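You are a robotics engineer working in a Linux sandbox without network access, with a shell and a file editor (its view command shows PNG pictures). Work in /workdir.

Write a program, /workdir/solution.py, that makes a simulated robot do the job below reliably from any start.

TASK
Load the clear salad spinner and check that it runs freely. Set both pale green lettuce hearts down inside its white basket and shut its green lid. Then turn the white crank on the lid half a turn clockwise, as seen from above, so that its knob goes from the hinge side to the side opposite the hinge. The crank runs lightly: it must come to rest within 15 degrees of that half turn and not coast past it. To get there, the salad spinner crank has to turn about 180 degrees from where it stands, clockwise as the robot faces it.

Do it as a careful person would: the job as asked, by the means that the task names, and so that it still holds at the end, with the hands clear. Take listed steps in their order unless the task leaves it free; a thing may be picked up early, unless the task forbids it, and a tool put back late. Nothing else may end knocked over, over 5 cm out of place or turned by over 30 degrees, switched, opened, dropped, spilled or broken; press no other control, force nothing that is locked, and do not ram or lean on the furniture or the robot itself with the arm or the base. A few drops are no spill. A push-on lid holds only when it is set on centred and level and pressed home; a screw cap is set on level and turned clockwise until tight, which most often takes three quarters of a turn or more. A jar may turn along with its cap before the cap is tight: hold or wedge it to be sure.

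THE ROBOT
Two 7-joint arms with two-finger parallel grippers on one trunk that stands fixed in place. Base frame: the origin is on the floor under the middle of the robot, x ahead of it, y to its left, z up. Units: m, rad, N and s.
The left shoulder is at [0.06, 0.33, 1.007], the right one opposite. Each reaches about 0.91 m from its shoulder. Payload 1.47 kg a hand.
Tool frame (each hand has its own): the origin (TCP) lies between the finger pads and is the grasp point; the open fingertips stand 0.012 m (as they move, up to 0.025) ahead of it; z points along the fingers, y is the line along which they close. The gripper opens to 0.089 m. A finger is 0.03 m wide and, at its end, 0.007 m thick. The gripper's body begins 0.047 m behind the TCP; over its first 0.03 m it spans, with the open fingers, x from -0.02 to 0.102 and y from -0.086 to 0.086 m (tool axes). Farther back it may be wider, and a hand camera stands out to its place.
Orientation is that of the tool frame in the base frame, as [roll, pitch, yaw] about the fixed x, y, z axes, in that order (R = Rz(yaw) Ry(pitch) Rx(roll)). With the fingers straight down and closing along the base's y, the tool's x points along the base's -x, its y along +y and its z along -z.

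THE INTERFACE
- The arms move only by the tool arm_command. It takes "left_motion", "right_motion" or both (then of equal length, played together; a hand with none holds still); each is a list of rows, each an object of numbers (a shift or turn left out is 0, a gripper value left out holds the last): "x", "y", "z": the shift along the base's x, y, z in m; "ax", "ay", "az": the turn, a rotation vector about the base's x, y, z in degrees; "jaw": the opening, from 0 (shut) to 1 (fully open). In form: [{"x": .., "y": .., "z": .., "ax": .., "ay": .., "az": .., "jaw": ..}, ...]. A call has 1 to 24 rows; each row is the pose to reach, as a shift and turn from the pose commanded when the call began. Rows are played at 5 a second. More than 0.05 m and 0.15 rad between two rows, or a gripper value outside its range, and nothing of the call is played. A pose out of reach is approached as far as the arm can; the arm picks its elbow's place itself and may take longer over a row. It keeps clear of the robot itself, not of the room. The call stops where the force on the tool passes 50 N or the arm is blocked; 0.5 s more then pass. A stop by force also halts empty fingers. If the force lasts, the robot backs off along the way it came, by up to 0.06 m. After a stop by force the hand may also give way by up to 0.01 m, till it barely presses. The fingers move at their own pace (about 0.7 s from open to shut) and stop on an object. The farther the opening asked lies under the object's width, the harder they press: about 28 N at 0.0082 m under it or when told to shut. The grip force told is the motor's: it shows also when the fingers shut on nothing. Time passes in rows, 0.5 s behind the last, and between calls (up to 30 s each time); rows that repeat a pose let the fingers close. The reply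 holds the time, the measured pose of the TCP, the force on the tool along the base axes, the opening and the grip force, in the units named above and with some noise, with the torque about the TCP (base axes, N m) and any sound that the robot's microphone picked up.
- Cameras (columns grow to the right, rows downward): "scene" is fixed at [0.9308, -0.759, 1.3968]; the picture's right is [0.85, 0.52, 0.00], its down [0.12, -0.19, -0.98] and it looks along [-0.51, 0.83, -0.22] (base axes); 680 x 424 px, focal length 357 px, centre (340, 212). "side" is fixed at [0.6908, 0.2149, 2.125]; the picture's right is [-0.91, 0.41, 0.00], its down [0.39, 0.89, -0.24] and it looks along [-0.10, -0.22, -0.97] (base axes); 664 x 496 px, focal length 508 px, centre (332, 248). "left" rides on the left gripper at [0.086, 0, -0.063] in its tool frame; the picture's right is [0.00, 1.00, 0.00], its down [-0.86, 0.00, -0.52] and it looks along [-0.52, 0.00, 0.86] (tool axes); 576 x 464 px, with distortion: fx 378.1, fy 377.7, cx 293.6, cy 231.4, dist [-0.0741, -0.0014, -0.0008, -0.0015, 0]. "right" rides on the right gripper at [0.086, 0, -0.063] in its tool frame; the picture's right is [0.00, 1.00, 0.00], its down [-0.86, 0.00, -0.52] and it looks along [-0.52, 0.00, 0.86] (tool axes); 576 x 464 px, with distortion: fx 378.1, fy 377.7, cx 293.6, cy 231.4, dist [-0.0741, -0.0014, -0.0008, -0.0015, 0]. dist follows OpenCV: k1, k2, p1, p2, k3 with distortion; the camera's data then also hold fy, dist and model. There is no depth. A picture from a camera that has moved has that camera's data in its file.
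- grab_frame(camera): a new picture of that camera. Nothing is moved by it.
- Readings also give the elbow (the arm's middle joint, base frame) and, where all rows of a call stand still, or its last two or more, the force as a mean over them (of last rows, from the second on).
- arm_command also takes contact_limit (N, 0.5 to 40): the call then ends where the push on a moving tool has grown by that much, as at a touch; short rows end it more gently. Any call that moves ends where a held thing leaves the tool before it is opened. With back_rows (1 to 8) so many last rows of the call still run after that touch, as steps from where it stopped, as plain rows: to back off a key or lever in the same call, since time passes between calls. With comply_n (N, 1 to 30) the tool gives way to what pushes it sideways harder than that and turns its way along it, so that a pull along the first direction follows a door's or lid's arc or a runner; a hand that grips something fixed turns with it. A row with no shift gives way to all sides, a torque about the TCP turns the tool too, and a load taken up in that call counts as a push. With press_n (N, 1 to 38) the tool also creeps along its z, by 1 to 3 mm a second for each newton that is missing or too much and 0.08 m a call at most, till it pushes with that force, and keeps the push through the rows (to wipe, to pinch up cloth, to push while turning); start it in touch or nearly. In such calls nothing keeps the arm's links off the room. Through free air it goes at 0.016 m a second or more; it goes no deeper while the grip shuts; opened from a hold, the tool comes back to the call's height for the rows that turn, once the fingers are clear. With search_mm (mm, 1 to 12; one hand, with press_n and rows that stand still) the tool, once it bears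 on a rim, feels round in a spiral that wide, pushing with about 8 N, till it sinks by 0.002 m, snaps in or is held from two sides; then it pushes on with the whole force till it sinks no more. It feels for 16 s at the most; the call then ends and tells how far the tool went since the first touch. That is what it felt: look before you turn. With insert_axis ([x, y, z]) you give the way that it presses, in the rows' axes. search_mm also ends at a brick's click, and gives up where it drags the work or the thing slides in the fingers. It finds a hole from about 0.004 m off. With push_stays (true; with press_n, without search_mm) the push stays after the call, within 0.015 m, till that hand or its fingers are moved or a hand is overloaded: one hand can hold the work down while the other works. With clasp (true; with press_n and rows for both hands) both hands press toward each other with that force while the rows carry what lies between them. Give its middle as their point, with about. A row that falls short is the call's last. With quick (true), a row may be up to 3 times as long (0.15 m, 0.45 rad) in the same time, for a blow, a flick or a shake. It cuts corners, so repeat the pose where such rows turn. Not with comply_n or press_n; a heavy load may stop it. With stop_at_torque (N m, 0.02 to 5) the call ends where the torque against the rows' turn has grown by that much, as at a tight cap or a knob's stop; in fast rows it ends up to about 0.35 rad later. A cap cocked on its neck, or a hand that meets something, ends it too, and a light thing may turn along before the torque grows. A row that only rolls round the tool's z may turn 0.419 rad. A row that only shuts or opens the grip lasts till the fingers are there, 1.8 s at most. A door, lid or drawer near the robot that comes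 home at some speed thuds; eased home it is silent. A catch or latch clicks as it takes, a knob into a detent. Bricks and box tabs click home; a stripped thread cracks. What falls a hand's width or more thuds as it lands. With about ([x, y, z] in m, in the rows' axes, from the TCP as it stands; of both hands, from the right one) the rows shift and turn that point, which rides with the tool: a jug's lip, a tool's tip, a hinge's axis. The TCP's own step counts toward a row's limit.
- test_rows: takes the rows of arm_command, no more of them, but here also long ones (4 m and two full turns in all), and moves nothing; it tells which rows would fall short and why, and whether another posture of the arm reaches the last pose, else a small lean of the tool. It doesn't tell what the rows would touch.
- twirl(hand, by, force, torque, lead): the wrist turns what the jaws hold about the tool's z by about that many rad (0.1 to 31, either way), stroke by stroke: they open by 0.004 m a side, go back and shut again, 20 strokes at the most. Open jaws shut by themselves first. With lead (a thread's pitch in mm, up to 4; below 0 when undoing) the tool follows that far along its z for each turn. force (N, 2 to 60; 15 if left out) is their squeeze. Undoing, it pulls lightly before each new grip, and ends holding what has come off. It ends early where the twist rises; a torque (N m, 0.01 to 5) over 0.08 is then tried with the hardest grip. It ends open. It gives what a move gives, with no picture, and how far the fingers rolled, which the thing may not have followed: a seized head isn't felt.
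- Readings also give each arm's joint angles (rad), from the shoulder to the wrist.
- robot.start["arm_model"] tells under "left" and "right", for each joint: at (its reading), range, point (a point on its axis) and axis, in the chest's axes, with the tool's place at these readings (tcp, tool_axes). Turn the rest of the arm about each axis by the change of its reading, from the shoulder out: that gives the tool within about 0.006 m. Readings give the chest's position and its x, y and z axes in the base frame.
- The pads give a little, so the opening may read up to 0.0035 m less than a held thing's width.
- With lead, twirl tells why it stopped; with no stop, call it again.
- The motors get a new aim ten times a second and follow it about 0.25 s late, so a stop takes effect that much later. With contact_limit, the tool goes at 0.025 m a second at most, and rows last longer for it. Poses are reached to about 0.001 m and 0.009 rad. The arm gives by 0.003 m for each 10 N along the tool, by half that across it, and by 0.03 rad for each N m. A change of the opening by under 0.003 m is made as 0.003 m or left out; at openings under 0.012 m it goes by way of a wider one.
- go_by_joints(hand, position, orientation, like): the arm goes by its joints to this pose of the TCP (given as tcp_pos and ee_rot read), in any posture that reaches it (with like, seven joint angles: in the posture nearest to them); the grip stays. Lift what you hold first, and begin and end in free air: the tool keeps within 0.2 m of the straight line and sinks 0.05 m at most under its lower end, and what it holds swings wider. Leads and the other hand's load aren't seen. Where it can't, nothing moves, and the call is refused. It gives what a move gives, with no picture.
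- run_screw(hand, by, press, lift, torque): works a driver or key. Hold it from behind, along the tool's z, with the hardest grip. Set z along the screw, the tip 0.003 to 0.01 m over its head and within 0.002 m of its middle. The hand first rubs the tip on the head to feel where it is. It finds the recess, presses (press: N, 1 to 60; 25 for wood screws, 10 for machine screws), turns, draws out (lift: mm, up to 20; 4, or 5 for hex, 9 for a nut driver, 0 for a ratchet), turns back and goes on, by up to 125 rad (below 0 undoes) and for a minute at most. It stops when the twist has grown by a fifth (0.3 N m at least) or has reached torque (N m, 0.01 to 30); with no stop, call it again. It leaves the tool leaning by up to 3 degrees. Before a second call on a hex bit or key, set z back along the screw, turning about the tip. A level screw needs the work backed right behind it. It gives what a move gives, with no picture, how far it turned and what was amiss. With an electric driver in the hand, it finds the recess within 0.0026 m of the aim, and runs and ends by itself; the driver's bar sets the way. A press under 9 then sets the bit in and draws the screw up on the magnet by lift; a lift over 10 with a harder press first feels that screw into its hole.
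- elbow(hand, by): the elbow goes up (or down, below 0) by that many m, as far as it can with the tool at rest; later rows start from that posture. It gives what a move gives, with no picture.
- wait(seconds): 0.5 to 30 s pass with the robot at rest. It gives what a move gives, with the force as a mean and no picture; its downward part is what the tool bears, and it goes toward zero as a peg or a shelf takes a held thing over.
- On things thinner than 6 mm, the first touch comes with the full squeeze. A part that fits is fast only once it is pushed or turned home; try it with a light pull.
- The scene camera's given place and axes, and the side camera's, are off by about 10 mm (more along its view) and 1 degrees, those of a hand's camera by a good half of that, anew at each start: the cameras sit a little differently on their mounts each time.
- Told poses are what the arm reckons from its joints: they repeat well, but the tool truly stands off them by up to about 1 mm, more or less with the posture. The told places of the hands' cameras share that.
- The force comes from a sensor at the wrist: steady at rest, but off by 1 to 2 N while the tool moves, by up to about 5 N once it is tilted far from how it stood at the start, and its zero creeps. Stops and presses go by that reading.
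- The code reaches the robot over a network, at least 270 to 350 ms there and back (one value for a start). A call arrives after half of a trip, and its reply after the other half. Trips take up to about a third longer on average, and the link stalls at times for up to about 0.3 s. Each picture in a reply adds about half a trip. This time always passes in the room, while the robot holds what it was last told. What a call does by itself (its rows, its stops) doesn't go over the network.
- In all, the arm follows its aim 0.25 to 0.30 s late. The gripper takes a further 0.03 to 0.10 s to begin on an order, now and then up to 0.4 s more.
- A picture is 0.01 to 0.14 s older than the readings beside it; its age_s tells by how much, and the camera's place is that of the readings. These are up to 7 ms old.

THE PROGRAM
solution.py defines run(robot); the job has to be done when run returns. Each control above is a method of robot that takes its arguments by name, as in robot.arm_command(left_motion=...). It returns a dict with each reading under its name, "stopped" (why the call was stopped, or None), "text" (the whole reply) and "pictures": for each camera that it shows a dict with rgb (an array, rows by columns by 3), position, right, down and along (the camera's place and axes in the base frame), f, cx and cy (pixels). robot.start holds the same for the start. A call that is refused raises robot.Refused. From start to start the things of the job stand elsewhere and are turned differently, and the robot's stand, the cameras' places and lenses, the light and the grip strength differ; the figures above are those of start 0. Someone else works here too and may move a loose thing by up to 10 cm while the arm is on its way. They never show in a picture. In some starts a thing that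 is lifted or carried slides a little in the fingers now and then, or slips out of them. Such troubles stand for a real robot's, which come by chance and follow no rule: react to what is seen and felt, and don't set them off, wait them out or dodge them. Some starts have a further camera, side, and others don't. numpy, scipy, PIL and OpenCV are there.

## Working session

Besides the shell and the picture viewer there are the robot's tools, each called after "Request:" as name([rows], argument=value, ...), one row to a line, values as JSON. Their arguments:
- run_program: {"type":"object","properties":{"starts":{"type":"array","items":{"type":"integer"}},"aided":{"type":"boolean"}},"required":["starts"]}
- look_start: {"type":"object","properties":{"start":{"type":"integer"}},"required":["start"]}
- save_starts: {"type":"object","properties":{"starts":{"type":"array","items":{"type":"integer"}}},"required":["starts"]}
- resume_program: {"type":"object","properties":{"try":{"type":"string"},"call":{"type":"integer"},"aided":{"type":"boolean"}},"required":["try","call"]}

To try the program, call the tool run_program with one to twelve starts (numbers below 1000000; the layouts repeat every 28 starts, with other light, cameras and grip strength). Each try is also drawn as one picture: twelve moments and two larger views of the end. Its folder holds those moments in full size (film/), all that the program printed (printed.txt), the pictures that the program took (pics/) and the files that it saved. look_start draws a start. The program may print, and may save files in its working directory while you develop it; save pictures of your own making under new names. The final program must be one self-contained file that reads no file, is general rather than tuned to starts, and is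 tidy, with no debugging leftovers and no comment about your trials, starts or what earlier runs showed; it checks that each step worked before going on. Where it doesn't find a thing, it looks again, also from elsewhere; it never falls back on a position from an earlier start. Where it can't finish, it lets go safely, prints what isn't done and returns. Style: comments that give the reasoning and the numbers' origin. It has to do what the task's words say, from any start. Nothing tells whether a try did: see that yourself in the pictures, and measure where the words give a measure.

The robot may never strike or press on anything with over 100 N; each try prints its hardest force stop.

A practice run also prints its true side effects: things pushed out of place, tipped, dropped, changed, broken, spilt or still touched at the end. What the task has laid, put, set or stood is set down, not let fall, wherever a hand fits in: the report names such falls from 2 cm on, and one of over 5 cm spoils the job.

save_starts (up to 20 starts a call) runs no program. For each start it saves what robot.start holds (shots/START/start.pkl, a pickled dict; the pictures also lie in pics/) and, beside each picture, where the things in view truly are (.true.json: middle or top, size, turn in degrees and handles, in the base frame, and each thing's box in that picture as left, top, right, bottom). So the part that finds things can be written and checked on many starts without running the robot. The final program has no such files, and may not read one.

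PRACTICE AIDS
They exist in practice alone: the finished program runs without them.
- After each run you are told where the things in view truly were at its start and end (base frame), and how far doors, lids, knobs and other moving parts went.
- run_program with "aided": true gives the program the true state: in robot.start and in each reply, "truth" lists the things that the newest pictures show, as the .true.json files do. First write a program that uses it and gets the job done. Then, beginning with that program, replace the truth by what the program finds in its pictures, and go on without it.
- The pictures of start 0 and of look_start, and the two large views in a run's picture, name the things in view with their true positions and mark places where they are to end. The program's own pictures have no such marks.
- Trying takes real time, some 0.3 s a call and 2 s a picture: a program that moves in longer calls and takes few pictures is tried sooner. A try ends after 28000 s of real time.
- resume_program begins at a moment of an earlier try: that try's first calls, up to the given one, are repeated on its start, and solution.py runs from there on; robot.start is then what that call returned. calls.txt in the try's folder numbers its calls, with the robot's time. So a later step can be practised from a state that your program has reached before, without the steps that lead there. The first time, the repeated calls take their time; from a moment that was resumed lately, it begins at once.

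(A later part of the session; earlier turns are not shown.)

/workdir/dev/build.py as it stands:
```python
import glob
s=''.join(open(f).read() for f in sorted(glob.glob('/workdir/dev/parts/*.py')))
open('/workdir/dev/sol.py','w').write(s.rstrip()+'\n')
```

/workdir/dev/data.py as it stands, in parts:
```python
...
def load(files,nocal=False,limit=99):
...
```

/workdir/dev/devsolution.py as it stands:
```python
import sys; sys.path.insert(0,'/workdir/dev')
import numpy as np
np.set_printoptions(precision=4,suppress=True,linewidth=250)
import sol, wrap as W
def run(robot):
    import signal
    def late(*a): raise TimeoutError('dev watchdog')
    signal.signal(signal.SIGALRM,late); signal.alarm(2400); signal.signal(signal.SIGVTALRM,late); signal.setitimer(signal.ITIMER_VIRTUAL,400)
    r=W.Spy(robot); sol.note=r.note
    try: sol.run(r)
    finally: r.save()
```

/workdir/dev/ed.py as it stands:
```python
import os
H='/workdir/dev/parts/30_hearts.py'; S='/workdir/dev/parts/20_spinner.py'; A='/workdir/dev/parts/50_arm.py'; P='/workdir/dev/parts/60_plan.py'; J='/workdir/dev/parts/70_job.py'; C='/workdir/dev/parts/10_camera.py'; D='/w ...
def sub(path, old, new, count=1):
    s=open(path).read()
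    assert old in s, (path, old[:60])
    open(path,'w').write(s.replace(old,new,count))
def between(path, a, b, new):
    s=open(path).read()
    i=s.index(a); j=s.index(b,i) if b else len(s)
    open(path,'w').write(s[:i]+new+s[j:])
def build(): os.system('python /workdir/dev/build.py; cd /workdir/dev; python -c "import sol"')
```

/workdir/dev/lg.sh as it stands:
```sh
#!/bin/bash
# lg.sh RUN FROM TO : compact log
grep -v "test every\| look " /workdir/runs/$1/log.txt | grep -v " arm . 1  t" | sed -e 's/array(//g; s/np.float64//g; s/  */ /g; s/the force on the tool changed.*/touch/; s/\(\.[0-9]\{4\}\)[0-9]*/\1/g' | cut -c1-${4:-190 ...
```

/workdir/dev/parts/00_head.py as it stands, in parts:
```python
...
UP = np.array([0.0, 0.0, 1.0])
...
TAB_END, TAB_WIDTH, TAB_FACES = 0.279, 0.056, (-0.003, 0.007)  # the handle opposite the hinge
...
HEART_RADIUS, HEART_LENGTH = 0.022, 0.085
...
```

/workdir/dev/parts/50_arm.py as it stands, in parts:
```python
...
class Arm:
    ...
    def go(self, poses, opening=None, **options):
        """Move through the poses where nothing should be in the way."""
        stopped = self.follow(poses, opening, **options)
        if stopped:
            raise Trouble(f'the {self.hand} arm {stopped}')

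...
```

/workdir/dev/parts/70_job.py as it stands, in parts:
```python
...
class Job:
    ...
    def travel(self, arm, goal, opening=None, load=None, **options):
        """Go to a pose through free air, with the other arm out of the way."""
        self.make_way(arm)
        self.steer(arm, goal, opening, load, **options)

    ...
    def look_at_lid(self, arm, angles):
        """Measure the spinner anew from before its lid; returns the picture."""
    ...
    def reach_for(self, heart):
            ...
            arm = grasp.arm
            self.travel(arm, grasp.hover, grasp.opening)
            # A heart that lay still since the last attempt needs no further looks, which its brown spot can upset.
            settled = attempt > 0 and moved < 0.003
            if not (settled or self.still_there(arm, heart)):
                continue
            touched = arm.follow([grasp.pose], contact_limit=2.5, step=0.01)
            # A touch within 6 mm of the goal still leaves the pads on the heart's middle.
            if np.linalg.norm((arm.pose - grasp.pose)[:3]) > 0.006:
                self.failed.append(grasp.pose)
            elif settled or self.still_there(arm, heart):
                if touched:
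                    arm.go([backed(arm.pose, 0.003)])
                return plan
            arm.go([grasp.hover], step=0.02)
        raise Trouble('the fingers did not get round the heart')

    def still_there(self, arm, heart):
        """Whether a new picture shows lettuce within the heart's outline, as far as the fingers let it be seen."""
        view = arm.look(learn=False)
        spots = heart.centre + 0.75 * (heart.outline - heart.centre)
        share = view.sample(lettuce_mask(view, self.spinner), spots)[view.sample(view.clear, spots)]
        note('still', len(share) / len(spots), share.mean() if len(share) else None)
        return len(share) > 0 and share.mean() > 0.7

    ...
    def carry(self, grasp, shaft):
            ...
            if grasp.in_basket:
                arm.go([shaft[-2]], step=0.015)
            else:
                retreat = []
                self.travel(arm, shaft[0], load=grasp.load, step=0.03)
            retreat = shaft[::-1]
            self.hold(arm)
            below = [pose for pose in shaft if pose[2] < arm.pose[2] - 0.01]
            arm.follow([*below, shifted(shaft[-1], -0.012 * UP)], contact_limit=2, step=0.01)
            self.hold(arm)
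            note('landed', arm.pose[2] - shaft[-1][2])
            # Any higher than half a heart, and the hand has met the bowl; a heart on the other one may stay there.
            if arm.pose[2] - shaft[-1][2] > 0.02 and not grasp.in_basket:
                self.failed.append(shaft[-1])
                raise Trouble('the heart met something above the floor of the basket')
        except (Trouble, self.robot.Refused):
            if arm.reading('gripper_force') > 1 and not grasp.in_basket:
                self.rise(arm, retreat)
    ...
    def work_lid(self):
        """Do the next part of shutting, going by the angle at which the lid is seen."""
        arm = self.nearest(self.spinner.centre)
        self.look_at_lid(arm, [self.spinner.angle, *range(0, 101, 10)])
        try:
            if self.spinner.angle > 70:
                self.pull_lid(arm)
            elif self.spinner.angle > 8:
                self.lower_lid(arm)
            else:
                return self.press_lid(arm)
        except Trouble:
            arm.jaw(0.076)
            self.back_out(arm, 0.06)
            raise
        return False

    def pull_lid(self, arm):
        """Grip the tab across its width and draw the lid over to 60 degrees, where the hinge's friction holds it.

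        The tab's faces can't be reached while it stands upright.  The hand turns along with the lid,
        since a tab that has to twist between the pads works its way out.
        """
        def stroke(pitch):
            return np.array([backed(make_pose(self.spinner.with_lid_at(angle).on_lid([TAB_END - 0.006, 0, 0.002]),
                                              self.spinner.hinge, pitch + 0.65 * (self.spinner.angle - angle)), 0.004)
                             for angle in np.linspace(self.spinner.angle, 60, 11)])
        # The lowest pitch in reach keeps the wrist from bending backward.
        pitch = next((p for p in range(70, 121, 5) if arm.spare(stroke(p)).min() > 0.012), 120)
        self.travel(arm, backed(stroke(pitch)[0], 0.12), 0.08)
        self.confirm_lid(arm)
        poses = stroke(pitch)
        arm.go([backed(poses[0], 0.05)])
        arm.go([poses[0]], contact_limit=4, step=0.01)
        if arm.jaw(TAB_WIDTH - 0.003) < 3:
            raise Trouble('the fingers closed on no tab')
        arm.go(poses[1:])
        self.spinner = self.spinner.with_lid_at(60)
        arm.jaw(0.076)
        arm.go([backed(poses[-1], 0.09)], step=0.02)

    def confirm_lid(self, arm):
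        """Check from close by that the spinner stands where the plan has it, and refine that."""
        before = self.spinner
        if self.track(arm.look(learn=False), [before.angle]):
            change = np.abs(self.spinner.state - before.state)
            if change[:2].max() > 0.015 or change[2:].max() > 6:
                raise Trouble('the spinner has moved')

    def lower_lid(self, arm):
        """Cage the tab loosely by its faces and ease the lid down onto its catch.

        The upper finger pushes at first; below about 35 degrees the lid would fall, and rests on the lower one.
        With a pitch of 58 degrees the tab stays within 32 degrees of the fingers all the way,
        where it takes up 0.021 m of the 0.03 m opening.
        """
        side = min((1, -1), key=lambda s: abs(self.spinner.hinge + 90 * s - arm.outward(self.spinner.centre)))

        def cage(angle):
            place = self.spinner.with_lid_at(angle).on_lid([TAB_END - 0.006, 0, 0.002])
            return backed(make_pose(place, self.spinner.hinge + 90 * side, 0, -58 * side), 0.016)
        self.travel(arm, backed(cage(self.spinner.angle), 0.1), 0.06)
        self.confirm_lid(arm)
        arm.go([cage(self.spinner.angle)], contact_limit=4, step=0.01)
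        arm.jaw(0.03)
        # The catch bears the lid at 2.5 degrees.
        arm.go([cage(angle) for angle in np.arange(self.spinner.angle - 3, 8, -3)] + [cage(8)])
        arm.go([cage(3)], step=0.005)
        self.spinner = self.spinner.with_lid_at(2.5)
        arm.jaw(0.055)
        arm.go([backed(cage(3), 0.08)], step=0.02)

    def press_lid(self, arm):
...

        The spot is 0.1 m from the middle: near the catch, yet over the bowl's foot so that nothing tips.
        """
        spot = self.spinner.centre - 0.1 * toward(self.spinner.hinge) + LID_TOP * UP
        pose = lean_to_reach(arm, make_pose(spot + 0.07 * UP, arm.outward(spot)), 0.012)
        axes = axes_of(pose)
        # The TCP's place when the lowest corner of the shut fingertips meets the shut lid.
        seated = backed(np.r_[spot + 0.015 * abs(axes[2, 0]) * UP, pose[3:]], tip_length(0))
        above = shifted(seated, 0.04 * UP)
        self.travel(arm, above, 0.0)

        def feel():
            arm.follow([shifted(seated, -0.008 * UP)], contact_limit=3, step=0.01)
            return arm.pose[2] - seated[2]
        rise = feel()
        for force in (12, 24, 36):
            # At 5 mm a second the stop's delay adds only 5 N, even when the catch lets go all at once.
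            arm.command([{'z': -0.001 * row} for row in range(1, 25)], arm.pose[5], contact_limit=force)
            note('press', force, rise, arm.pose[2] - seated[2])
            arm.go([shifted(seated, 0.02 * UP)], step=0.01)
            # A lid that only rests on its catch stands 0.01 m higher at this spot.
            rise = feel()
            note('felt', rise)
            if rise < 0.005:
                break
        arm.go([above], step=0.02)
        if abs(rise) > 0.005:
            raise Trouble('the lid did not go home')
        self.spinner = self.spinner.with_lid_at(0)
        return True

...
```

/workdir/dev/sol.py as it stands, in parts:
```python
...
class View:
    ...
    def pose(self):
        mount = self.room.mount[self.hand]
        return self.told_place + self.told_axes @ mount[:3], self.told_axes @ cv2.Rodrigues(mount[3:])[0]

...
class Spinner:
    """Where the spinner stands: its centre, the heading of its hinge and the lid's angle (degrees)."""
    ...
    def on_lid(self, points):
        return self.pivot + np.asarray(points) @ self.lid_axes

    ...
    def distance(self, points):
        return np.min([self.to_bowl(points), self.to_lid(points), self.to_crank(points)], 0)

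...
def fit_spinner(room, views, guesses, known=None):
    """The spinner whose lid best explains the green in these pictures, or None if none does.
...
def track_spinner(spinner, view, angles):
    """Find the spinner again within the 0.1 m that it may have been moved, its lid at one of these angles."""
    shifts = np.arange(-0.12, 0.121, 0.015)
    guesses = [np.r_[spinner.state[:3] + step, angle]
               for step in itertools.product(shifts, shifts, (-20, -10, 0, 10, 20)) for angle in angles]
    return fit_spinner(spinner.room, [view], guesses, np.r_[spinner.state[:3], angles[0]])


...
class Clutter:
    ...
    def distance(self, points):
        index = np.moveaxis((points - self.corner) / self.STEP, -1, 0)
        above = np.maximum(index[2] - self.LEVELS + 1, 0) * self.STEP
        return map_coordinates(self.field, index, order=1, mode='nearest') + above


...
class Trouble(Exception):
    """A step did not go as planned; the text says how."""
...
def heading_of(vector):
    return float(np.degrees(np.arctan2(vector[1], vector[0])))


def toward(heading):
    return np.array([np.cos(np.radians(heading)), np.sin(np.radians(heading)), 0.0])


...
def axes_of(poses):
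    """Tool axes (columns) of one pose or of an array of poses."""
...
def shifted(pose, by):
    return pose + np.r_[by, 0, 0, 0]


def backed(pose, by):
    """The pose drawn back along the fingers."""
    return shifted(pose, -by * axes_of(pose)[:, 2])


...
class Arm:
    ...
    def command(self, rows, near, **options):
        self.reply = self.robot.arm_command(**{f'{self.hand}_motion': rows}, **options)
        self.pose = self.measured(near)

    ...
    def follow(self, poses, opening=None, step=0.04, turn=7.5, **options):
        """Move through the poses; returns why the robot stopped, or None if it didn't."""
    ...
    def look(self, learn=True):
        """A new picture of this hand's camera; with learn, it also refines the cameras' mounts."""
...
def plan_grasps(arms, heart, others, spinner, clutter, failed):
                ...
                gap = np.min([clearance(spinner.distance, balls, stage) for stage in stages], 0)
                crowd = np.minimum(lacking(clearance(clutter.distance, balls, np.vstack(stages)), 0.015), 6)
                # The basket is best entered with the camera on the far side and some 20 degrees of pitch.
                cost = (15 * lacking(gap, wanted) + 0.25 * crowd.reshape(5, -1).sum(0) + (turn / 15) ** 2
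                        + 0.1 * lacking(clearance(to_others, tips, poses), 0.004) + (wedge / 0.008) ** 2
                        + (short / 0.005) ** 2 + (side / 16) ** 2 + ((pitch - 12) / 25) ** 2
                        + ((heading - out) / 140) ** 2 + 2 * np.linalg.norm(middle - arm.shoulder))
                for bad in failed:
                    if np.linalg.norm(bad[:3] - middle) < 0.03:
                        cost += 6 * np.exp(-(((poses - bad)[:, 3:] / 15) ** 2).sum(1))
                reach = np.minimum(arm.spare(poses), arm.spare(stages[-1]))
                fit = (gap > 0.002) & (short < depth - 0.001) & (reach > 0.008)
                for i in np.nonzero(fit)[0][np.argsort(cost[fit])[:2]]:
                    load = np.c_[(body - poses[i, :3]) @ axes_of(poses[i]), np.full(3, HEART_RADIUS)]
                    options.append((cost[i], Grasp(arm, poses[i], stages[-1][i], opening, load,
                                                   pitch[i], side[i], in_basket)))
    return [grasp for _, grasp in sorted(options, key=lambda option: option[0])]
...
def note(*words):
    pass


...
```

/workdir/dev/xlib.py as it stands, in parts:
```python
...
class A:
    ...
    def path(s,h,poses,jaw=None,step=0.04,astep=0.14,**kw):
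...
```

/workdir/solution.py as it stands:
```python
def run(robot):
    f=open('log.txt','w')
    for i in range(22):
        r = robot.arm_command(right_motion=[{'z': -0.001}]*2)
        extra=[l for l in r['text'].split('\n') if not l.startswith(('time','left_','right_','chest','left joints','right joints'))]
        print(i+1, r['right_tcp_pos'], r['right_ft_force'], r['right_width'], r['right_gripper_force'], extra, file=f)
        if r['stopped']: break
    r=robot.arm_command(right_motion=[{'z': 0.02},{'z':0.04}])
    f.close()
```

```bash
cd /workdir; cat dev/parts/20_spinner.py; grep -B1 "# track" runs/030_start167/log.txt | grep look | tr '\n' ';'; dev/lg.sh 030_start166 75 125 170 | sed -e 's/ e 1\.[0-9]* q \[[^]]*\]//' | tail -14
```

```text
# ---------------------------------------------------------------- the spinner

def ring(radius, count):
    turns = np.linspace(0, 2 * np.pi, count, endpoint=False)
    return radius * np.c_[np.cos(turns), np.sin(turns), np.zeros(count)]


def to_segment(points, a, b):
    a, way = np.asarray(a), np.subtract(b, a)
    share = np.clip((points - a) @ way / (way @ way), 0, 1)
    return np.linalg.norm(points - a - share[..., None] * way, axis=-1)


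def lid_frames(states, counter):
    """Pivots and lid axes (rows: toward the tab, along the hinge, out of the top) for (x, y, hinge, angle)."""
    x, y, hinge, angle = np.moveaxis(np.asarray(states, float), -1, 0)
    hinge, angle = np.radians(hinge), np.radians(angle)[..., None]
    back = np.stack([np.cos(hinge), np.sin(hinge), 0 * x], -1)
    pivot = np.stack([x, y, 0 * x + counter + PIVOT_HEIGHT], -1) + PIVOT_OFFSET * back
    return pivot, np.stack([UP * np.sin(angle) - back * np.cos(angle), np.cross(UP, back),
                            UP * np.cos(angle) + back * np.sin(angle)], -2)


class Spinner:
    """Where the spinner stands: its centre, the heading of its hinge and the lid's angle (degrees)."""

    def __init__(self, room, state):
        self.room, self.state = room, np.array(state, float)
        self.centre = np.r_[self.state[:2], room.counter]
        self.hinge, self.angle = self.state[2:]
        self.pivot, self.lid_axes = lid_frames(self.state, room.counter)

    def with_lid_at(self, angle):
        return Spinner(self.room, np.r_[self.state[:3], angle])

    def on_lid(self, points):
        return self.pivot + np.asarray(points) @ self.lid_axes

    def knob(self, heading, height):
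        """A point on the knob's axis with the lid shut, at a height above the counter."""
        return self.centre + CRANK_RADIUS * toward(heading) + height * UP

    def holds(self, place):
        """Whether a place lies within the basket, seen from above."""
        return np.linalg.norm((place - self.centre)[:2]) < 0.09

    def to_bowl(self, points):
        offset = points - self.centre
        section = np.stack([np.hypot(offset[..., 0], offset[..., 1]), offset[..., 2]], -1)
        return np.min([to_segment(section, a, b) for a, b in zip(BOWL_SECTION, BOWL_SECTION[1:])], 0)

    def to_lid(self, points):
        along, across, out = np.moveaxis((points - self.pivot) @ self.lid_axes.T, -1, 0)
        radius = np.hypot(along - PIVOT_OFFSET, across)
        disc = np.hypot(np.maximum(radius - LID_RADIUS, 0), out - np.clip(out, *LID_FACES))
        tab = np.linalg.norm([along - np.clip(along, PIVOT_OFFSET, TAB_END), out - np.clip(out, *TAB_FACES),
                              np.maximum(np.abs(across) - TAB_WIDTH / 2, 0)], axis=0)
        return np.minimum(disc, tab)

    def to_crank(self, points):
        """Distance to all the room that the crank's knob can sweep."""
        along, across, out = np.moveaxis((points - self.pivot) @ self.lid_axes.T, -1, 0)
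        beyond = np.hypot(along - PIVOT_OFFSET, across) - CRANK_RADIUS - KNOB_WIDTH / 2
        return np.hypot(np.maximum(beyond, 0), out - np.clip(out, 0, KNOB_TOP - PIVOT_HEIGHT))

    def distance(self, points):
        return np.min([self.to_bowl(points), self.to_lid(points), self.to_crank(points)], 0)

    def lid_parts(self):
        """Corner points of the lid's disc and of its tab."""
        disc = np.vstack([ring(LID_RADIUS, 48) + [PIVOT_OFFSET, 0, face] for face in LID_FACES])
        tab = list(itertools.product((0.24, TAB_END), (-TAB_WIDTH / 2, TAB_WIDTH / 2), TAB_FACES))
        return self.on_lid(disc), self.on_lid(tab)

    def off_outline(self, view, rays):
        """How many pixels these rays pass outside (or, below 0, inside) the lid's outline."""
        gaps = []
        for part in self.lid_parts():
            local = view.local(part)
            flat = local[:, :2] / np.maximum(local[:, 2:], 0.01)
            hull = flat[cv2.convexHull(flat.astype(np.float32), returnPoints=False)[:, 0]]
            edges = np.roll(hull, -1, 0) - hull
            normals = edges[:, ::-1] * [1, -1] / (np.linalg.norm(edges, axis=1, keepdims=True) + 1e-12)
            gaps.append((rays[:, :2] @ normals.T - (hull * normals).sum(1)).max(1))
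        return np.min(gaps, 0) * view.lens[0, 0]

    def hides(self, view):
        """Mask of the pixels taken up by the lid and its green hinge block, with a border."""
        mask = np.zeros(view.rgb.shape[:2], np.uint8)
        block = self.pivot + np.vstack([ring(0.03, 8), ring(0.03, 8) - 0.025 * UP])
        for part in (*self.lid_parts(), block):
            local = view.local(part)
            local = local[local[:, 2] > 0.03]
            if len(local) > 2:
                cv2.fillConvexPoly(mask, cv2.convexHull(view.through_lens(local).astype(np.int32)), 1)
        return cv2.dilate(mask, np.ones((9, 9), np.uint8)) > 0


def lid_evidence(view):
    """Votes per pixel (+1 the lid's green, -1 anything else, 0 hidden) and rays along the green's outline."""
    hue, saturation, value = view.colours()
    # The lid has hue 80 to 88 and saturation 0.72; lettuce has 60 to 75 and 0.45 to 0.6.
    sure = (hue > 74) & (hue < 110) & (saturation > 0.6) & (value > 0.08)
    # Halfway to the counter's colour, so that the outline lies mid-edge and takes in the lid's sheen.
    green = ((hue > 64) & (hue < 115) & (saturation > 0.4) & (value > 0.08)).astype(np.uint8)
    count, labels = cv2.connectedComponents(cv2.morphologyEx(green, cv2.MORPH_OPEN, np.ones((3, 3), np.uint8)))
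    lid = np.bincount(labels[sure], minlength=count) > np.maximum(0.4 * np.bincount(labels.ravel()), 800)
    lid[0] = False
    lid = lid[labels]
    contours = cv2.findContours(lid.astype(np.uint8), cv2.RETR_EXTERNAL, cv2.CHAIN_APPROX_NONE)[0]
    outline = np.vstack([c[::4, 0] for c in contours] + [np.zeros((0, 2), int)])
    trusted = cv2.erode(np.pad(view.clear, 1).astype(np.uint8), np.ones((9, 9), np.uint8))[1:-1, 1:-1]
    outline = outline[trusted[outline[:, 1], outline[:, 0]] > 0]
    votes = (np.where(lid, 1, -1) * view.clear).astype(np.int8)
    return votes, view.rays(outline) if len(outline) else np.zeros((0, 3))


def fit_spinner(room, views, guesses, known=None):
    """The spinner whose lid best explains the green in these pictures, or None if none does.

    The guesses (x, y, hinge, angle) are ranked by colour, the best are fitted to the outline.
    A known earlier state is tried as well, and holds whatever the pictures leave open.
    """
    evidence = [(view, *lid_evidence(view)) for view in views]
    evidence = [e for e in evidence if len(e[2]) >= 15]
    if not evidence:
        return None
    inside = np.vstack([ring(0.08, 6), ring(0.108, 14), [[0.138, 0, 0]]]) + [PIVOT_OFFSET, 0, 0]
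    outside = np.delete(ring(0.15, 14), 0, 0) + [PIVOT_OFFSET, 0, 0]

    def votes_for(states, points):
        pivots, axes = lid_frames(states, room.counter)
        spots = (pivots[:, None] + points @ axes).reshape(-1, 3)
        return np.hstack([view.sample(votes, spots).reshape(len(states), -1) for view, votes, _ in evidence])

    def gaps(state):
        spinner = Spinner(room, state)
        # Contour pixels lie half a pixel inside the true edge.
        return np.concatenate([spinner.off_outline(view, rays) + 0.5 for view, _, rays in evidence])

    guesses = np.array(guesses, float)
    score = votes_for(guesses, inside).sum(1) - (votes_for(guesses, outside) > 0).sum(1)
    starts = list(guesses[np.argsort(-score)[:3]]) + ([] if known is None else [known])
    best, most = None, 0
    for start in starts:
        state = start
        # The lid's angle is held tightly to its guess: one picture hardly tells it from a shift.
        for pixels in (8, 1.5):
            def misfit(x):
                off = gaps(x) / pixels
                return np.r_[np.sign(off) * np.sqrt(np.log1p(off ** 2)), (x - start) / [0.01, 0.01, 2, 0.3]]
            state = least_squares(misfit, state, x_scale=[0.002, 0.002, 1, 1], max_nfev=20).x
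        on_edge = np.exp(-(gaps(state) / 3) ** 2)
        votes = votes_for(state[None], inside)
        covered = (votes > 0).sum() / max((votes != 0).sum(), 1)
        # Sheen and the crank take up to a third of the green; they also add false stretches of outline.
        if covered > 0.6 and on_edge.mean() > 0.35 and on_edge.sum() > max(most, 40):
            best, most = Spinner(room, state), on_edge.sum()
    return best


def search_spinner(room, views):
    """Look for the open spinner anywhere in reach; its opening faces the robot to within 50 degrees."""
    places = itertools.product(np.arange(0.15, 0.95, 0.03), np.arange(-0.78, 0.79, 0.03))
    return fit_spinner(room, views, [(x, y, heading_of((x, y)) + turn, 90)
                                     for x, y in places for turn in (-50, -25, 0, 25, 50)])


def track_spinner(spinner, view, angles):
    """Find the spinner again within the 0.1 m that it may have been moved, its lid at one of these angles."""
    shifts = np.arange(-0.12, 0.121, 0.015)
    guesses = [np.r_[spinner.state[:3] + step, angle]
               for step in itertools.product(shifts, shifts, (-20, -10, 0, 10, 20)) for angle in angles]
    return fit_spinner(spinner.room, [view], guesses, np.r_[spinner.state[:3], angles[0]])


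def find_knob(spinner, view):
    """Heading of the crank's knob in a picture from above, or None.

    Arm and knob are colourless on the green; sheen is too, but has no green right beside it.
    """
    grey = np.clip((0.55 - view.colours()[1]) / 0.3, 0, 1) * view.clear
    headings = np.arange(0, 360, 1.0)

    def greyness(spots):
        along, across, height = np.array(spots).T
        points = [spinner.centre + np.outer(along, toward(h)) + np.outer(across, toward(h + 90))
                  + np.outer(height, UP) for h in headings]
        return view.sample(grey, np.vstack(points)).reshape(len(headings), -1).mean(1)

    top = np.array([CRANK_RADIUS, 0, KNOB_TOP])
    rod = [(along, across, CRANK_ARM_HEIGHT) for along in (0.038, 0.042, 0.046) for across in (-0.005, 0, 0.005)]
    beside = [(along, across, CRANK_ARM_HEIGHT) for along in (0.038, 0.042, 0.046) for across in (-0.014, 0.014)]
    around = [spot for spot in ring(KNOB_WIDTH / 2 + 0.004, 16) if spot[0] > -0.005] + top
    score = (greyness(np.vstack([ring(0.005, 6) + top, ring(0.0105, 16) + top, rod]))
             - greyness(np.vstack([around, beside])))
    if score.max() < 0.35:
        return None
    peak = headings[score.argmax()]
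    offsets = wrap(headings - peak)
    weights = np.maximum(score - 0.7 * score.max(), 0) * (np.abs(offsets) < 20)
    return peak + float(weights @ offsets / weights.sum())


21 look right # 8;55 look left # 13;86 look left # 18;89 look left # 19;98 look left # 20;101 look left # 21;104 look left # 22;113 look left # 23;123 look left # 24;141 look left # 25;127 arm R 11 t 250.2 p [0.3308, -0.3286, 1.3597] F [0.4, 1.8, -1.0] w 0.0888 0.1
 # stroke left [ 0.7101 0.0001 1.1071 22.2956 -11.3095 -25.2583] [ 0.5944 0.0031 1.1083 3.4124 -2.087 -154.0609] 0.0379
130 arm L 14 t 254.7 p [0.7104, 0.001, 1.1675] F [0.0, -1.1, 0.3] w 0.058 0.0
131 arm L 7 {'contact_limit': 3} t 258.1 p [0.7104, 0.0004, 1.1072] F [0.0, -1.1, 0.1] w 0.058 0.0
133 arm L 21 {'contact_limit': 10} t 265.3 p [0.679, -0.0533, 1.1062] F [0.0, -0.8, 0.1] w 0.0381 0.1
134 arm L 20 {'contact_limit': 10} t 270.2 p [0.6198, -0.05, 1.1087] F [-0.1, -1.0, 0.1] w 0.0381 0.1
135 arm L 20 {'contact_limit': 10} t 275.1 p [0.5943, 0.0031, 1.1077] F [-0.1, -0.5, 0.1] w 0.0381 0.0
137 arm L 3 t 277.8 p [0.5926, 0.0061, 1.1676] F [0.0, -0.6, 0.2] w 0.058 0.0
139 arm L 13 t 281.6 p [0.4611, 0.1687, 1.2632] F [0.5, -0.9, -0.6] w 0.058 0.0
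140 arm L 13 t 285.1 p [0.3304, 0.3293, 1.3604] F [1.0, -1.0, -1.1] w 0.058 0.0
142 arm R 11 t 289.6 p [0.5984, -0.0233, 1.2535] F [1.0, 1.2, -1.0] w 0.0888 0.1
 # track [ 0.6532 -0.0028 -0.0848 0.8534]
 # knob 184.2971 175.6180
145 arm R 11 t 294.6 p [0.33, -0.3305, 1.3595] F [0.9, 1.9, -1.0] w 0.0888 0.0
```

```bash
cd /workdir; python - <<'EOF'
import pickle, cv2, numpy as np
P=pickle.load(open('runs/030_start167/log.pkl','rb'))
ims=[P[i]['pic']['rgb'][...,::-1] for i in (18,19,20,21,22,23)]
m=np.vstack([np.hstack(ims[:3]),np.hstack(ims[3:])])
cv2.imwrite('view/m.png',cv2.resize(m,None,fx=0.75,fy=0.75,interpolation=cv2.INTER_AREA))
EOF
for r in runs/02[69]_start* runs/030_start*; do echo $r $(grep "# track" $r/log.txt | sed -e 's/ *# track//; s/\(\.[0-9]\{3\}\)[0-9]*/\1/g; s/  */ /g' | tail -7 | head -5 | tr '\n' ' '); done; cat dev/data.py | head -40
```

```text
runs/026_start14 [ 0.653 0.003 -1.032 90.112] [ 0.653 0.001 -0.080 89.803] [ 0.657 -0.000 -0.277 59.029] [ 0.655 -0.000 0.067 59.163] [0.652 0.000 0.314 3.167]
runs/026_start15 [ 0.650 -0.05 -0.030 89.657] None [ 0.649 -0.051 0.997 59.773] [ 0.650 -0.048 -0.181 59.437] [ 0.649 -0.049 0.228 3.046]
runs/026_start17 [ 0.653 0.002 -1.195 90.755 ] [ 0.652 0. -0.144 90.133] [ 0.654 -0.001 -0.350 59.239] [ 0.654 0.000 0.296 59.152] [ 0.650 0. -0.009 3.159]
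runs/029_start142 [ 0.648 0.052 -0.570 91.006] [ 0.649 0.050 -0.122 89.591] [ 0.651 0.050 -0.238 59.594] [ 0.651 0.050 0.067 59.763] [0.649 0.050 0.050 2.880]
runs/029_start145 [ 0.654 0.053 -1.434 90.494] [ 0.653 0.051 -0.097 89.822] [ 0.653 0.048 -0.771 59.227] [ 0.651 0.05 -0.395 59.213 ] [ 0.649 0.049 -0.443 3.270]
runs/029_start146 [ 0.651 0.002 -0.784 90.038] [ 0.651 -0.000 0.021 89.771] [ 0.651 -0.001 -0.142 59.290] [ 0.651 0.001 -0.558 59.145] [ 0.651 0.000 -0.162 3.099]
runs/029_start150 [ 0.652 0.054 -1.686 90.894] [ 0.652 0.05 0.093 90.259] [ 0.655 0.048 -0.324 58.813 ] [ 0.654 0.048 0.239 58.676] [ 0.651 0.050 -0.139 3.492 ]
runs/029_start153 [ 0.650 0.000 -0.175 90.035] [ 0.652 -0.000 -0.593 58.828] [ 0.652 -0.000 -0.060 58.973] [ 0.649 -0.000 -0.116 3.442] [ 0.650 -0.000 -0.228 0.860]
runs/029_start156 [ 0.651 0.001 -0.941 90.53 ] [ 0.651 -0.001 0.254 89.922] [ 0.652 -0.001 0.211 59.461] [ 0.651 -0.000 -0.266 59.364] [ 0.651 -0.000 0.250 3.133]
runs/030_start140 [ 0.652 -0.050 -0.404 90.055] [ 0.652 -0.051 -0.175 89.890] [ 0.654 -0.052 -0.347 59.150] [ 0.653 -0.051 -0.458 59.308] [ 0.652 -0.051 -0.025 3.503]
runs/030_start145 [ 0.654 0.054 -1.557 90.581] [ 0.653 0.051 -0.057 89.8 ] [ 0.655 0.050 -0.481 58.773] [ 0.653 0.052 -0.221 58.855] [ 0.651 0.051 -0.161 3.660]
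runs/030_start158 [ 0.652 0.004 -1.957 90.913] [ 0.651 0.000 -0.254 90.574] [ 0.655 -0.001 -1.180 58.590] [ 0.653 -0.002 -0.544 58.493] [ 0.650 -0.001 -0.621 3.200]
runs/030_start165 [ 0.652 -0.050 -0.023 89.939] None [ 0.651 -0.050 0.119 59.165] [ 0.654 -0.048 -0.690 58.781] [ 0.651 -0.050 -0.16 3.359]
runs/030_start166 [ 0.651 0.003 -1.721 90.538] [ 0.651 -0.001 -0.397 89.949 ] [ 0.655 -0.001 0.293 59.183] [ 0.655 0.001 -0.543 59.636] [ 0.65 -0.001 -0.232 3.385]
runs/030_start167 [ 0.697 0.014 -6.177 90.494] None [ 0.697 0.005 -6.206 42.076] None [ 0.693 0.005 -6.451 3.162]
import sys,pickle,glob,os; sys.path.insert(0,'/workdir/dev')
import numpy as np, cv2, sol
np.set_printoptions(precision=3,suppress=True,linewidth=200)
SETS={s:f'/workdir/runs/008_start{s}/log.pkl' for s in (8,25,27,3,18)}
SETS.update({s:f'/workdir/runs/011_start{s}/log.pkl' for s in (1,2,4,7,10,13,16,19)})
def load(files,nocal=False,limit=99):
    if isinstance(files,str): files=[files]
    room=sol.Room(); out=[]
    cache=files[0]+f'.cal{len(files)}'
    have=os.path.exists(cache)
    if have: room.mount,room.counter,room.tints=pickle.load(open(cache,'rb'))
    for f in files:
        for e in pickle.load(open(f,'rb')):
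            if e['cam'] not in sol.HANDS: continue
            v=sol.View(room,e['cam'],e['pic'],e['last'].get(e['cam']+'_width',0.089)); v.truth=e['truth']; v.last=e['last']; v.n=e.get('n'); out.append(v)
            if not have and len(out)<=limit: room.add(v)
    if not have: pickle.dump((room.mount,room.counter,room.tints),open(cache,'wb'))
    return room,out
def T(v,name): return [t for t in v.truth if t['name']==name]
def save(name,ims,cols,scale=1.0):
    from montage import mont
    h,w=ims[0].shape[:2]
    cv2.imwrite(f'/workdir/view/{name}.png',mont(ims,cols,(int(w*scale),int(h*scale)))[...,::-1])
```

View /workdir/view/m.png

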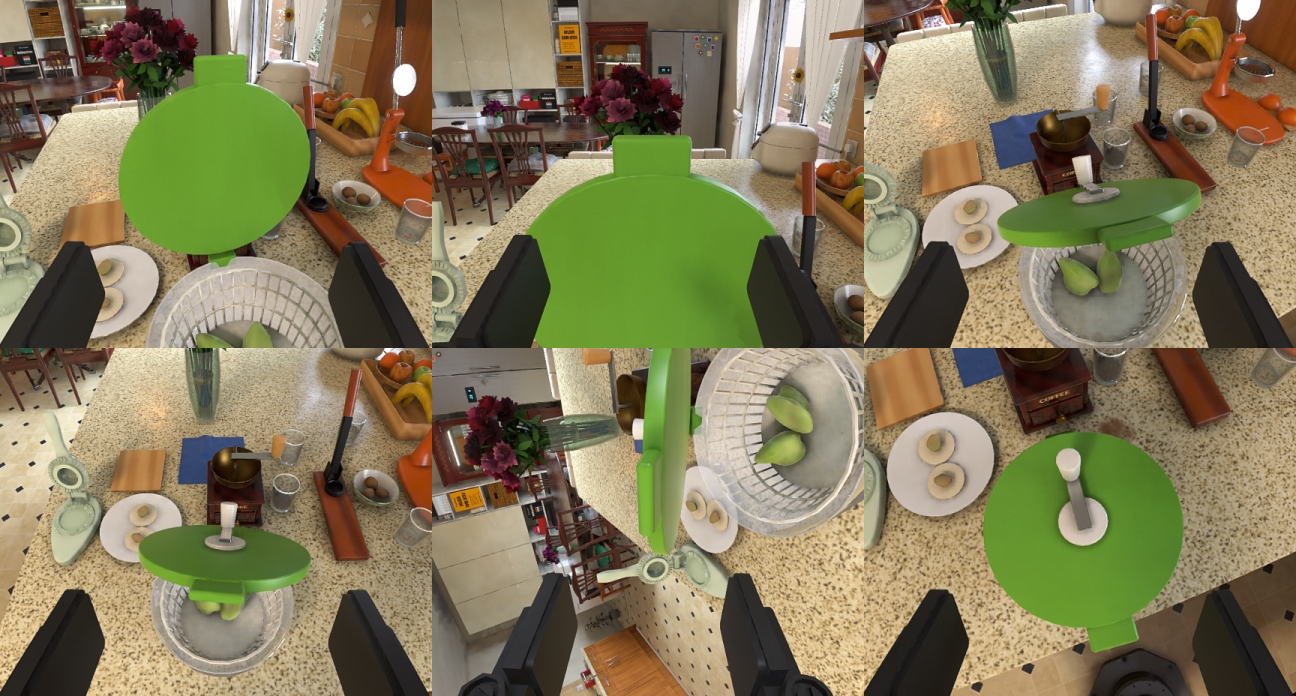

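```bash
cd /workdir/dev; python - <<'EOF'
from ed import *
sub(S,'''        if covered > 0.6 and on_edge.mean() > 0.35 and on_edge.sum() > max(most, 40):
            best, most = Spinner(room, state), on_edge.sum()
''','''        note('fit', start, state, on_edge.sum(), on_edge.mean(), covered)
        # A picture of only part of the lid fits many headings alike, so a turned spinner has to fit clearly better.
        merit = on_edge.sum() * (1 if known is None else 1 - 0.015 * min(abs(state[2] - known[2]), 10))
        if covered > 0.6 and on_edge.mean() > 0.35 and merit > max(most, 40):
            best, most = Spinner(room, state), merit
''')
build()
EOF
cat > t_tr.py <<'EOF'
from data import *
room,V=load('/workdir/runs/030_start167/log.pkl',limit=19)
sol.note=lambda *a: print('   ',*a)
for i,st,angles in ((19,[0.702,0.0017,-0.68,90.32],[90.32]),(20,[0.6974,0.0147,-6.18,60],[60,*range(0,101,10)]),(21,[0.6974,0.0147,-6.18,60],[60,*range(0,101,10)]),(22,[0.6971,0.0054,-6.2,42.08],[42.08])):
    r=sol.track_spinner(sol.Spinner(room,st),V[i],angles); print(i,r and r.state)
EOF
python t_tr.py
```

```text
    fit [  0.747   0.032 -10.68   90.32 ] [ 0.698  0.021 -9.077 90.376] 83.70004556821195 0.597857468344371 1.0
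    fit [  0.747   0.017 -10.68   90.32 ] [ 0.698  0.019 -8.545 90.382] 83.94753175536371 0.5996252268240265 1.0
    fit [ 0.732  0.017 -0.68  90.32 ] [ 0.696  0.013 -5.512 90.512] 81.83012054029336 0.5845008610020954 1.0
    fit [ 0.702  0.002 -0.68  90.32 ] [ 0.695  0.011 -4.33  90.591] 81.65748338518398 0.5832677384655999 1.0
19 [ 0.695  0.011 -4.33  90.591]
    fit [ 0.592 -0.045 -6.18  10.   ] [ 0.606 -0.043 -6.23  10.003] 0.0 0.0 0.0
    fit [  0.592  -0.03  -16.18    0.   ] [  0.606  -0.028 -16.197   0.003] 0.0 0.0 0.0
    fit [  0.577  -0.06  -26.18    0.   ] [  0.59   -0.057 -26.15    0.004] 0.0 0.0 0.0
    fit [ 0.697  0.015 -6.18  60.   ] [ 0.735  0.012 -8.418 60.261] 0.0 0.0 0.0
20 None
    fit [ 0.712  0.015 -6.18  40.   ] [ 0.697  0.005 -6.21  41.999] 111.69634383022819 0.693766110746759 0.9047619047619048
    fit [ 0.712 -0.    -6.18  40.   ] [ 0.697  0.005 -6.209 41.998] 111.69534082829544 0.6937598809210898 0.9047619047619048
    fit [ 0.712  0.015  3.82  40.   ] [ 0.697  0.005 -6.053 41.999] 111.58534682944803 0.6930766883816648 0.9047619047619048
    fit [ 0.697  0.015 -6.18  60.   ] [ 0.665  0.013 -6.318 60.026] 23.23926104677315 0.1443432363153612 0.7142857142857143
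21 [ 0.697  0.005 -6.209 41.998]
    fit [  0.577  -0.115 -26.2    42.08 ] [  0.615  -0.118 -28.807  42.318] 0.0 0.0 0.0
    fit [  0.577  -0.115 -16.2    42.08 ] [  0.614  -0.118 -19.011  42.319] 0.0 0.0 0.0
    fit [ 0.577 -0.115  3.8   42.08 ] [ 0.602 -0.111  2.297 42.109] 0.0 0.0 0.0
    fit [ 0.697  0.005 -6.2   42.08 ] [ 0.746  0.001 -4.944 42.609] 1.9759395094387226e-284 2.7067664512859213e-286 0.0
22 None
```

```bash
cd /workdir/dev; python - <<'EOF'
from ed import *
sub(S,'''        note('fit', start, state, on_edge.sum(), on_edge.mean(), covered)
        # A picture of only part of the lid fits many headings alike, so a turned spinner has to fit clearly better.
        merit = on_edge.sum() * (1 if known is None else 1 - 0.015 * min(abs(state[2] - known[2]), 10))
        if covered > 0.6 and on_edge.mean() > 0.35 and merit > max(most, 40):
            best, most = Spinner(room, state), merit
''','''        if covered > 0.6 and on_edge.mean() > 0.35 and on_edge.sum() > max(most, 40):
            best, most = Spinner(room, state), on_edge.sum()
''')
build()
EOF
cat > t_tr.py <<'EOF'
from data import *
import re
for run in sys.argv[1:]:
    L=open(f'/workdir/runs/{run}/log.txt').read().split('\n')
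    tr=[]
    for a,b in zip(L,L[1:]):
        if '# track' in b and ' look ' in a:
            tr.append((int(a.split('#')[1]), None if 'None' in b else np.array(re.findall(r'-?\d+\.\d*(?:e-?\d+)?',b),float)))
    room,V=load(f'/workdir/runs/{run}/log.pkl',limit=16)
    ups=[k for k,(i,s) in enumerate(tr) if s is not None and s[3]>80]
    k=ups[-1]
    for (i,s),(j,t) in ((tr[k-1],tr[k]),(tr[k+1] if tr[k+1][1] is not None else tr[k+2],tr[k+2] if tr[k+1][1] is not None else tr[k+3])):
        if s is None: continue
        r=sol.fit_spinner(room,[V[i],V[j]],[s])
        tab=lambda s: sol.Spinner(room,s).on_lid([0.273,0,0])
        print(run,i,j,s,t,'joint',r and r.state, 'tabmove', None if t is None else round(np.linalg.norm(tab(s)-tab(t)),4))
EOF
python t_tr.py 030_start167 030_start166 030_start158 030_start145 029_start150 029_start142 030_start165
```

```text
030_start167 18 19 [ 0.702  0.002 -0.68  90.323] [ 0.697  0.015 -6.177 90.495] joint [ 0.702  0.002 -0.759 90.206] tabmove 0.0046
030_start167 21 22 [ 0.697  0.005 -6.207 42.077] None joint None tabmove None
030_start166 18 19 [ 0.652  0.004 -1.722 90.538] [ 0.652 -0.001 -0.398 89.949] joint [ 0.652  0.001 -0.667 89.938] tabmove 0.0033
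030_start166 20 21 [ 0.655 -0.001  0.293 59.184] [ 0.656  0.001 -0.544 59.637] joint [ 0.655  0.001 -0.623 59.58 ] tabmove 0.004
030_start158 19 20 [ 0.652  0.005 -1.958 90.913] [ 0.652  0.    -0.254 90.575] joint [ 0.652  0.001 -0.521 90.44 ] tabmove 0.0021
030_start158 21 22 [ 0.655 -0.001 -1.181 58.591] [ 0.654 -0.002 -0.544 58.494] joint [ 0.655 -0.001 -1.017 58.553] tabmove 0.0023
030_start145 18 19 [ 0.654  0.055 -1.558 90.582] [ 0.653  0.052 -0.058 89.8  ] joint [ 0.654  0.052 -0.406 89.83 ] tabmove 0.0049
030_start145 20 21 [ 0.656  0.05  -0.482 58.773] [ 0.654  0.052 -0.222 58.856] joint [ 0.655  0.051 -0.587 58.759] tabmove 0.0027
029_start150 18 19 [ 0.653  0.055 -1.687 90.894] [ 0.652  0.05   0.093 90.259] joint [ 0.652  0.051 -0.355 90.219] tabmove 0.0033
029_start150 20 21 [ 0.655  0.049 -0.324 58.813] [ 0.655  0.048  0.239 58.676] joint [ 0.655  0.049 -0.216 58.73 ] tabmove 0.0014
029_start142 18 19 [ 0.649  0.052 -0.571 91.006] [ 0.649  0.05  -0.122 89.591] joint [ 0.65   0.051 -0.192 89.886] tabmove 0.0061
029_start142 20 21 [ 0.651  0.051 -0.239 59.594] [ 0.651  0.05   0.068 59.763] joint [ 0.651  0.05  -0.109 59.744] tabmove 0.0009
030_start165 46 47 [ 0.651 -0.048 -0.637 90.027] [ 0.652 -0.05  -0.023 89.939] joint [ 0.651 -0.05  -0.136 89.773] tabmove 0.001
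030_start165 49 50 [ 0.652 -0.05   0.119 59.166] [ 0.655 -0.049 -0.691 58.781] joint [ 0.653 -0.049 -0.4   58.804] tabmove 0.0023
```

```bash
cd /workdir/dev; python - <<'EOF'
from ed import *
between(J,'''    def confirm_lid(self, arm):''','''    def lower_lid(''','''    def confirm_lid(self, arm, wide):
        """Check from close by that the tab is where the wide picture had it, and refine that with both."""
        close, before = arm.look(learn=False), self.spinner
        seen = track_spinner(before, close, [before.angle])
        note('close', seen and seen.state)
        if seen and np.linalg.norm(seen.on_lid([TAB_END, 0, 0]) - before.on_lid([TAB_END, 0, 0])) > 0.015:
            self.spinner = seen
            raise Trouble('the spinner has moved')
        # Alone, the close picture shows too little of the lid to tell which way it faces.
        self.spinner = fit_spinner(self.room, [wide, close], [before.state]) or before
        note('joint', self.spinner.state)

''')
sub(J,'self.confirm_lid(arm)\n','self.confirm_lid(arm, view)\n',2)
sub(J,'def pull_lid(self, arm):','def pull_lid(self, arm, view):')
sub(J,'def lower_lid(self, arm):','def lower_lid(self, arm, view):')
sub(J,'self.pull_lid(arm)','self.pull_lid(arm, view)')
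sub(J,'self.lower_lid(arm)','self.lower_lid(arm, view)')
sub(J,'        self.look_at_lid(arm, [self.spinner.angle, *range','        view = self.look_at_lid(arm, [self.spinner.angle, *range')
between(J,'''        above = shifted(seated, 0.04 * UP)
        self.travel(arm, above, 0.0)''','''        if abs(rise) > 0.005:''','''        above, near = shifted(seated, 0.04 * UP), shifted(seated, 0.018 * UP)
        self.travel(arm, above, 0.0)

        def feel():
            arm.follow([near], contact_limit=3, step=0.01)
            arm.follow([shifted(seated, -0.008 * UP)], contact_limit=3, step=0.002)
            return arm.pose[2] - seated[2]
        rise = feel()
        for force in (12, 24, 36):
            # The catch's 0.012 m and up to a millimetre of give for each newton, so slowly that the stop comes in time.
            depth = 0.012 + 0.001 * force
            arm.command([{'z': -depth * row / 20} for row in range(1, 25)], arm.pose[5], contact_limit=force)
            note('press', force, rise, arm.pose[2] - seated[2])
            # A lid that only rests on its catch stands 0.01 m higher at this spot.
            rise = feel()
            note('felt', rise)
            if rise < 0.005:
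                break
        arm.go([above], step=0.02)
''')
# the heart beside something low
sub(J,'''            if np.linalg.norm((arm.pose - grasp.pose)[:3]) > 0.006:
                self.failed.append(grasp.pose)
            elif settled or self.still_there(arm, heart):
                if touched:
                    arm.go([backed(arm.pose, 0.003)])
                return plan
            arm.go([grasp.hover], step=0.02)
''','''            short = np.linalg.norm((arm.pose - grasp.pose)[:3])
            if touched:
                arm.go([backed(arm.pose, 0.003)])
            if short < 0.006 and (settled or self.still_there(arm, heart)):
                return plan
            if short >= 0.006:
                self.failed.append(grasp.pose)
            aside = self.draw_clear(arm, heart) if 0.006 <= short < HEART_RADIUS else np.zeros(3)
            arm.go([shifted(grasp.hover, aside)], step=0.02)
''')
sub(J,'''    def still_there(self, arm, heart):''','''    def draw_clear(self, arm, heart):
        """A finger has landed on something low beside the heart: slide the heart, caged, toward its freer side."""
        def room(way):
            spots = heart.centre + np.outer((0.03, 0.045, 0.06), way) - 0.01 * UP
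            return np.minimum(self.clutter.distance(spots), self.spinner.distance(spots)).sum()
        across, start = toward(heading_of(axes_of(arm.pose)[:, 1])), arm.pose
        way = max((across, -across), key=room)
        note('draw', way, room(way), room(-way))
        # The finger's 0.008 m to the heart, and then enough for a finger to pass behind it.
        arm.follow([shifted(start, 0.03 * way)], contact_limit=2.5, step=0.003)
        arm.go([shifted(arm.pose, -0.004 * way)])
        return (arm.pose - start)[:3]

    def still_there(self, arm, heart):''')
sub(J,'''        return len(share) > 0 and share.mean() > 0.7''','''        return len(share) > 0 and share.mean() > 0.6  # sheen and shade take up to a third''')
sub(P,'''np.linalg.norm(bad[:3] - middle) < 0.03:''','''np.linalg.norm((bad[:3] - middle)[:2]) < 0.016:''')
sub(J,'''            arm.follow([*below, shifted(shaft[-1], -0.012 * UP)], contact_limit=2, step=0.01)
''','''            # The last 0.012 m and as much again slowly, since a stop takes effect 0.25 s late.
            if not arm.follow([*below[:-1], shifted(shaft[-1], 0.012 * UP)], contact_limit=2, step=0.01):
                arm.follow([shifted(shaft[-1], -0.012 * UP)], contact_limit=2, step=0.002)
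''')
build()
EOF
grep -n "def carry" -A 38 parts/70_job.py
```

```text
304:    def carry(self, grasp, shaft):
305-        """Take the heart, lower it until the basket bears it, and let go."""
306-        arm = grasp.arm
307-        retreat = [grasp.hover]
308-        try:
309-            self.squeeze(arm)
310-            arm.go([lifted(grasp)], step=0.02)
311-            self.hold(arm)
312-            if grasp.in_basket:
313-                arm.go([shaft[-2]], step=0.015)
314-            else:
315-                retreat = []
316-                self.travel(arm, shaft[0], load=grasp.load, step=0.03)
317-            retreat = shaft[::-1]
318-            self.hold(arm)
319-            below = [pose for pose in shaft if pose[2] < arm.pose[2] - 0.01]
320-            # The last 0.012 m and as much again slowly, since a stop takes effect 0.25 s late.
321-            if not arm.follow([*below[:-1], shifted(shaft[-1], 0.012 * UP)], contact_limit=2, step=0.01):
322-                arm.follow([shifted(shaft[-1], -0.012 * UP)], contact_limit=2, step=0.002)
323-            self.hold(arm)
324-            note('landed', arm.pose[2] - shaft[-1][2])
325-            # Any higher than half a heart, and the hand has met the bowl; a heart on the other one may stay there.
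326-            if arm.pose[2] - shaft[-1][2] > 0.02 and not grasp.in_basket:
327-                self.failed.append(shaft[-1])
328-                raise Trouble('the heart met something above the floor of the basket')
329-        except (Trouble, self.robot.Refused):
330-            if arm.reading('gripper_force') > 1 and not grasp.in_basket:
331-                self.rise(arm, retreat)
332-                self.put_back(grasp)
333-                retreat = [grasp.hover]
334-            raise
335-        finally:
336-            arm.jaw(min(arm.reading('width') + 0.01, grasp.opening))
337-            self.rise(arm, retreat)
338-
339-    def rise(self, arm, poses):
340-        """Go up through those of the poses that lie above the hand."""
341-        above = [pose for pose in poses if pose[2] > arm.pose[2] + 0.005]
342-        if above:
```

```bash
cd /workdir; python dev/build.py; python -c "import sys; sys.path.insert(0,'dev'); import sol; print('ok')"; grep -n "draw_clear\|confirm_lid" dev/sol.py; cp dev/devsolution.py solution.py
```

```text
ok
1267:            aside = self.draw_clear(arm, heart) if 0.006 <= short < HEART_RADIUS else np.zeros(3)
1271:    def draw_clear(self, arm, heart):
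1400:        self.confirm_lid(arm, view)
1411:    def confirm_lid(self, arm, wide):
1436:        self.confirm_lid(arm, view)
```

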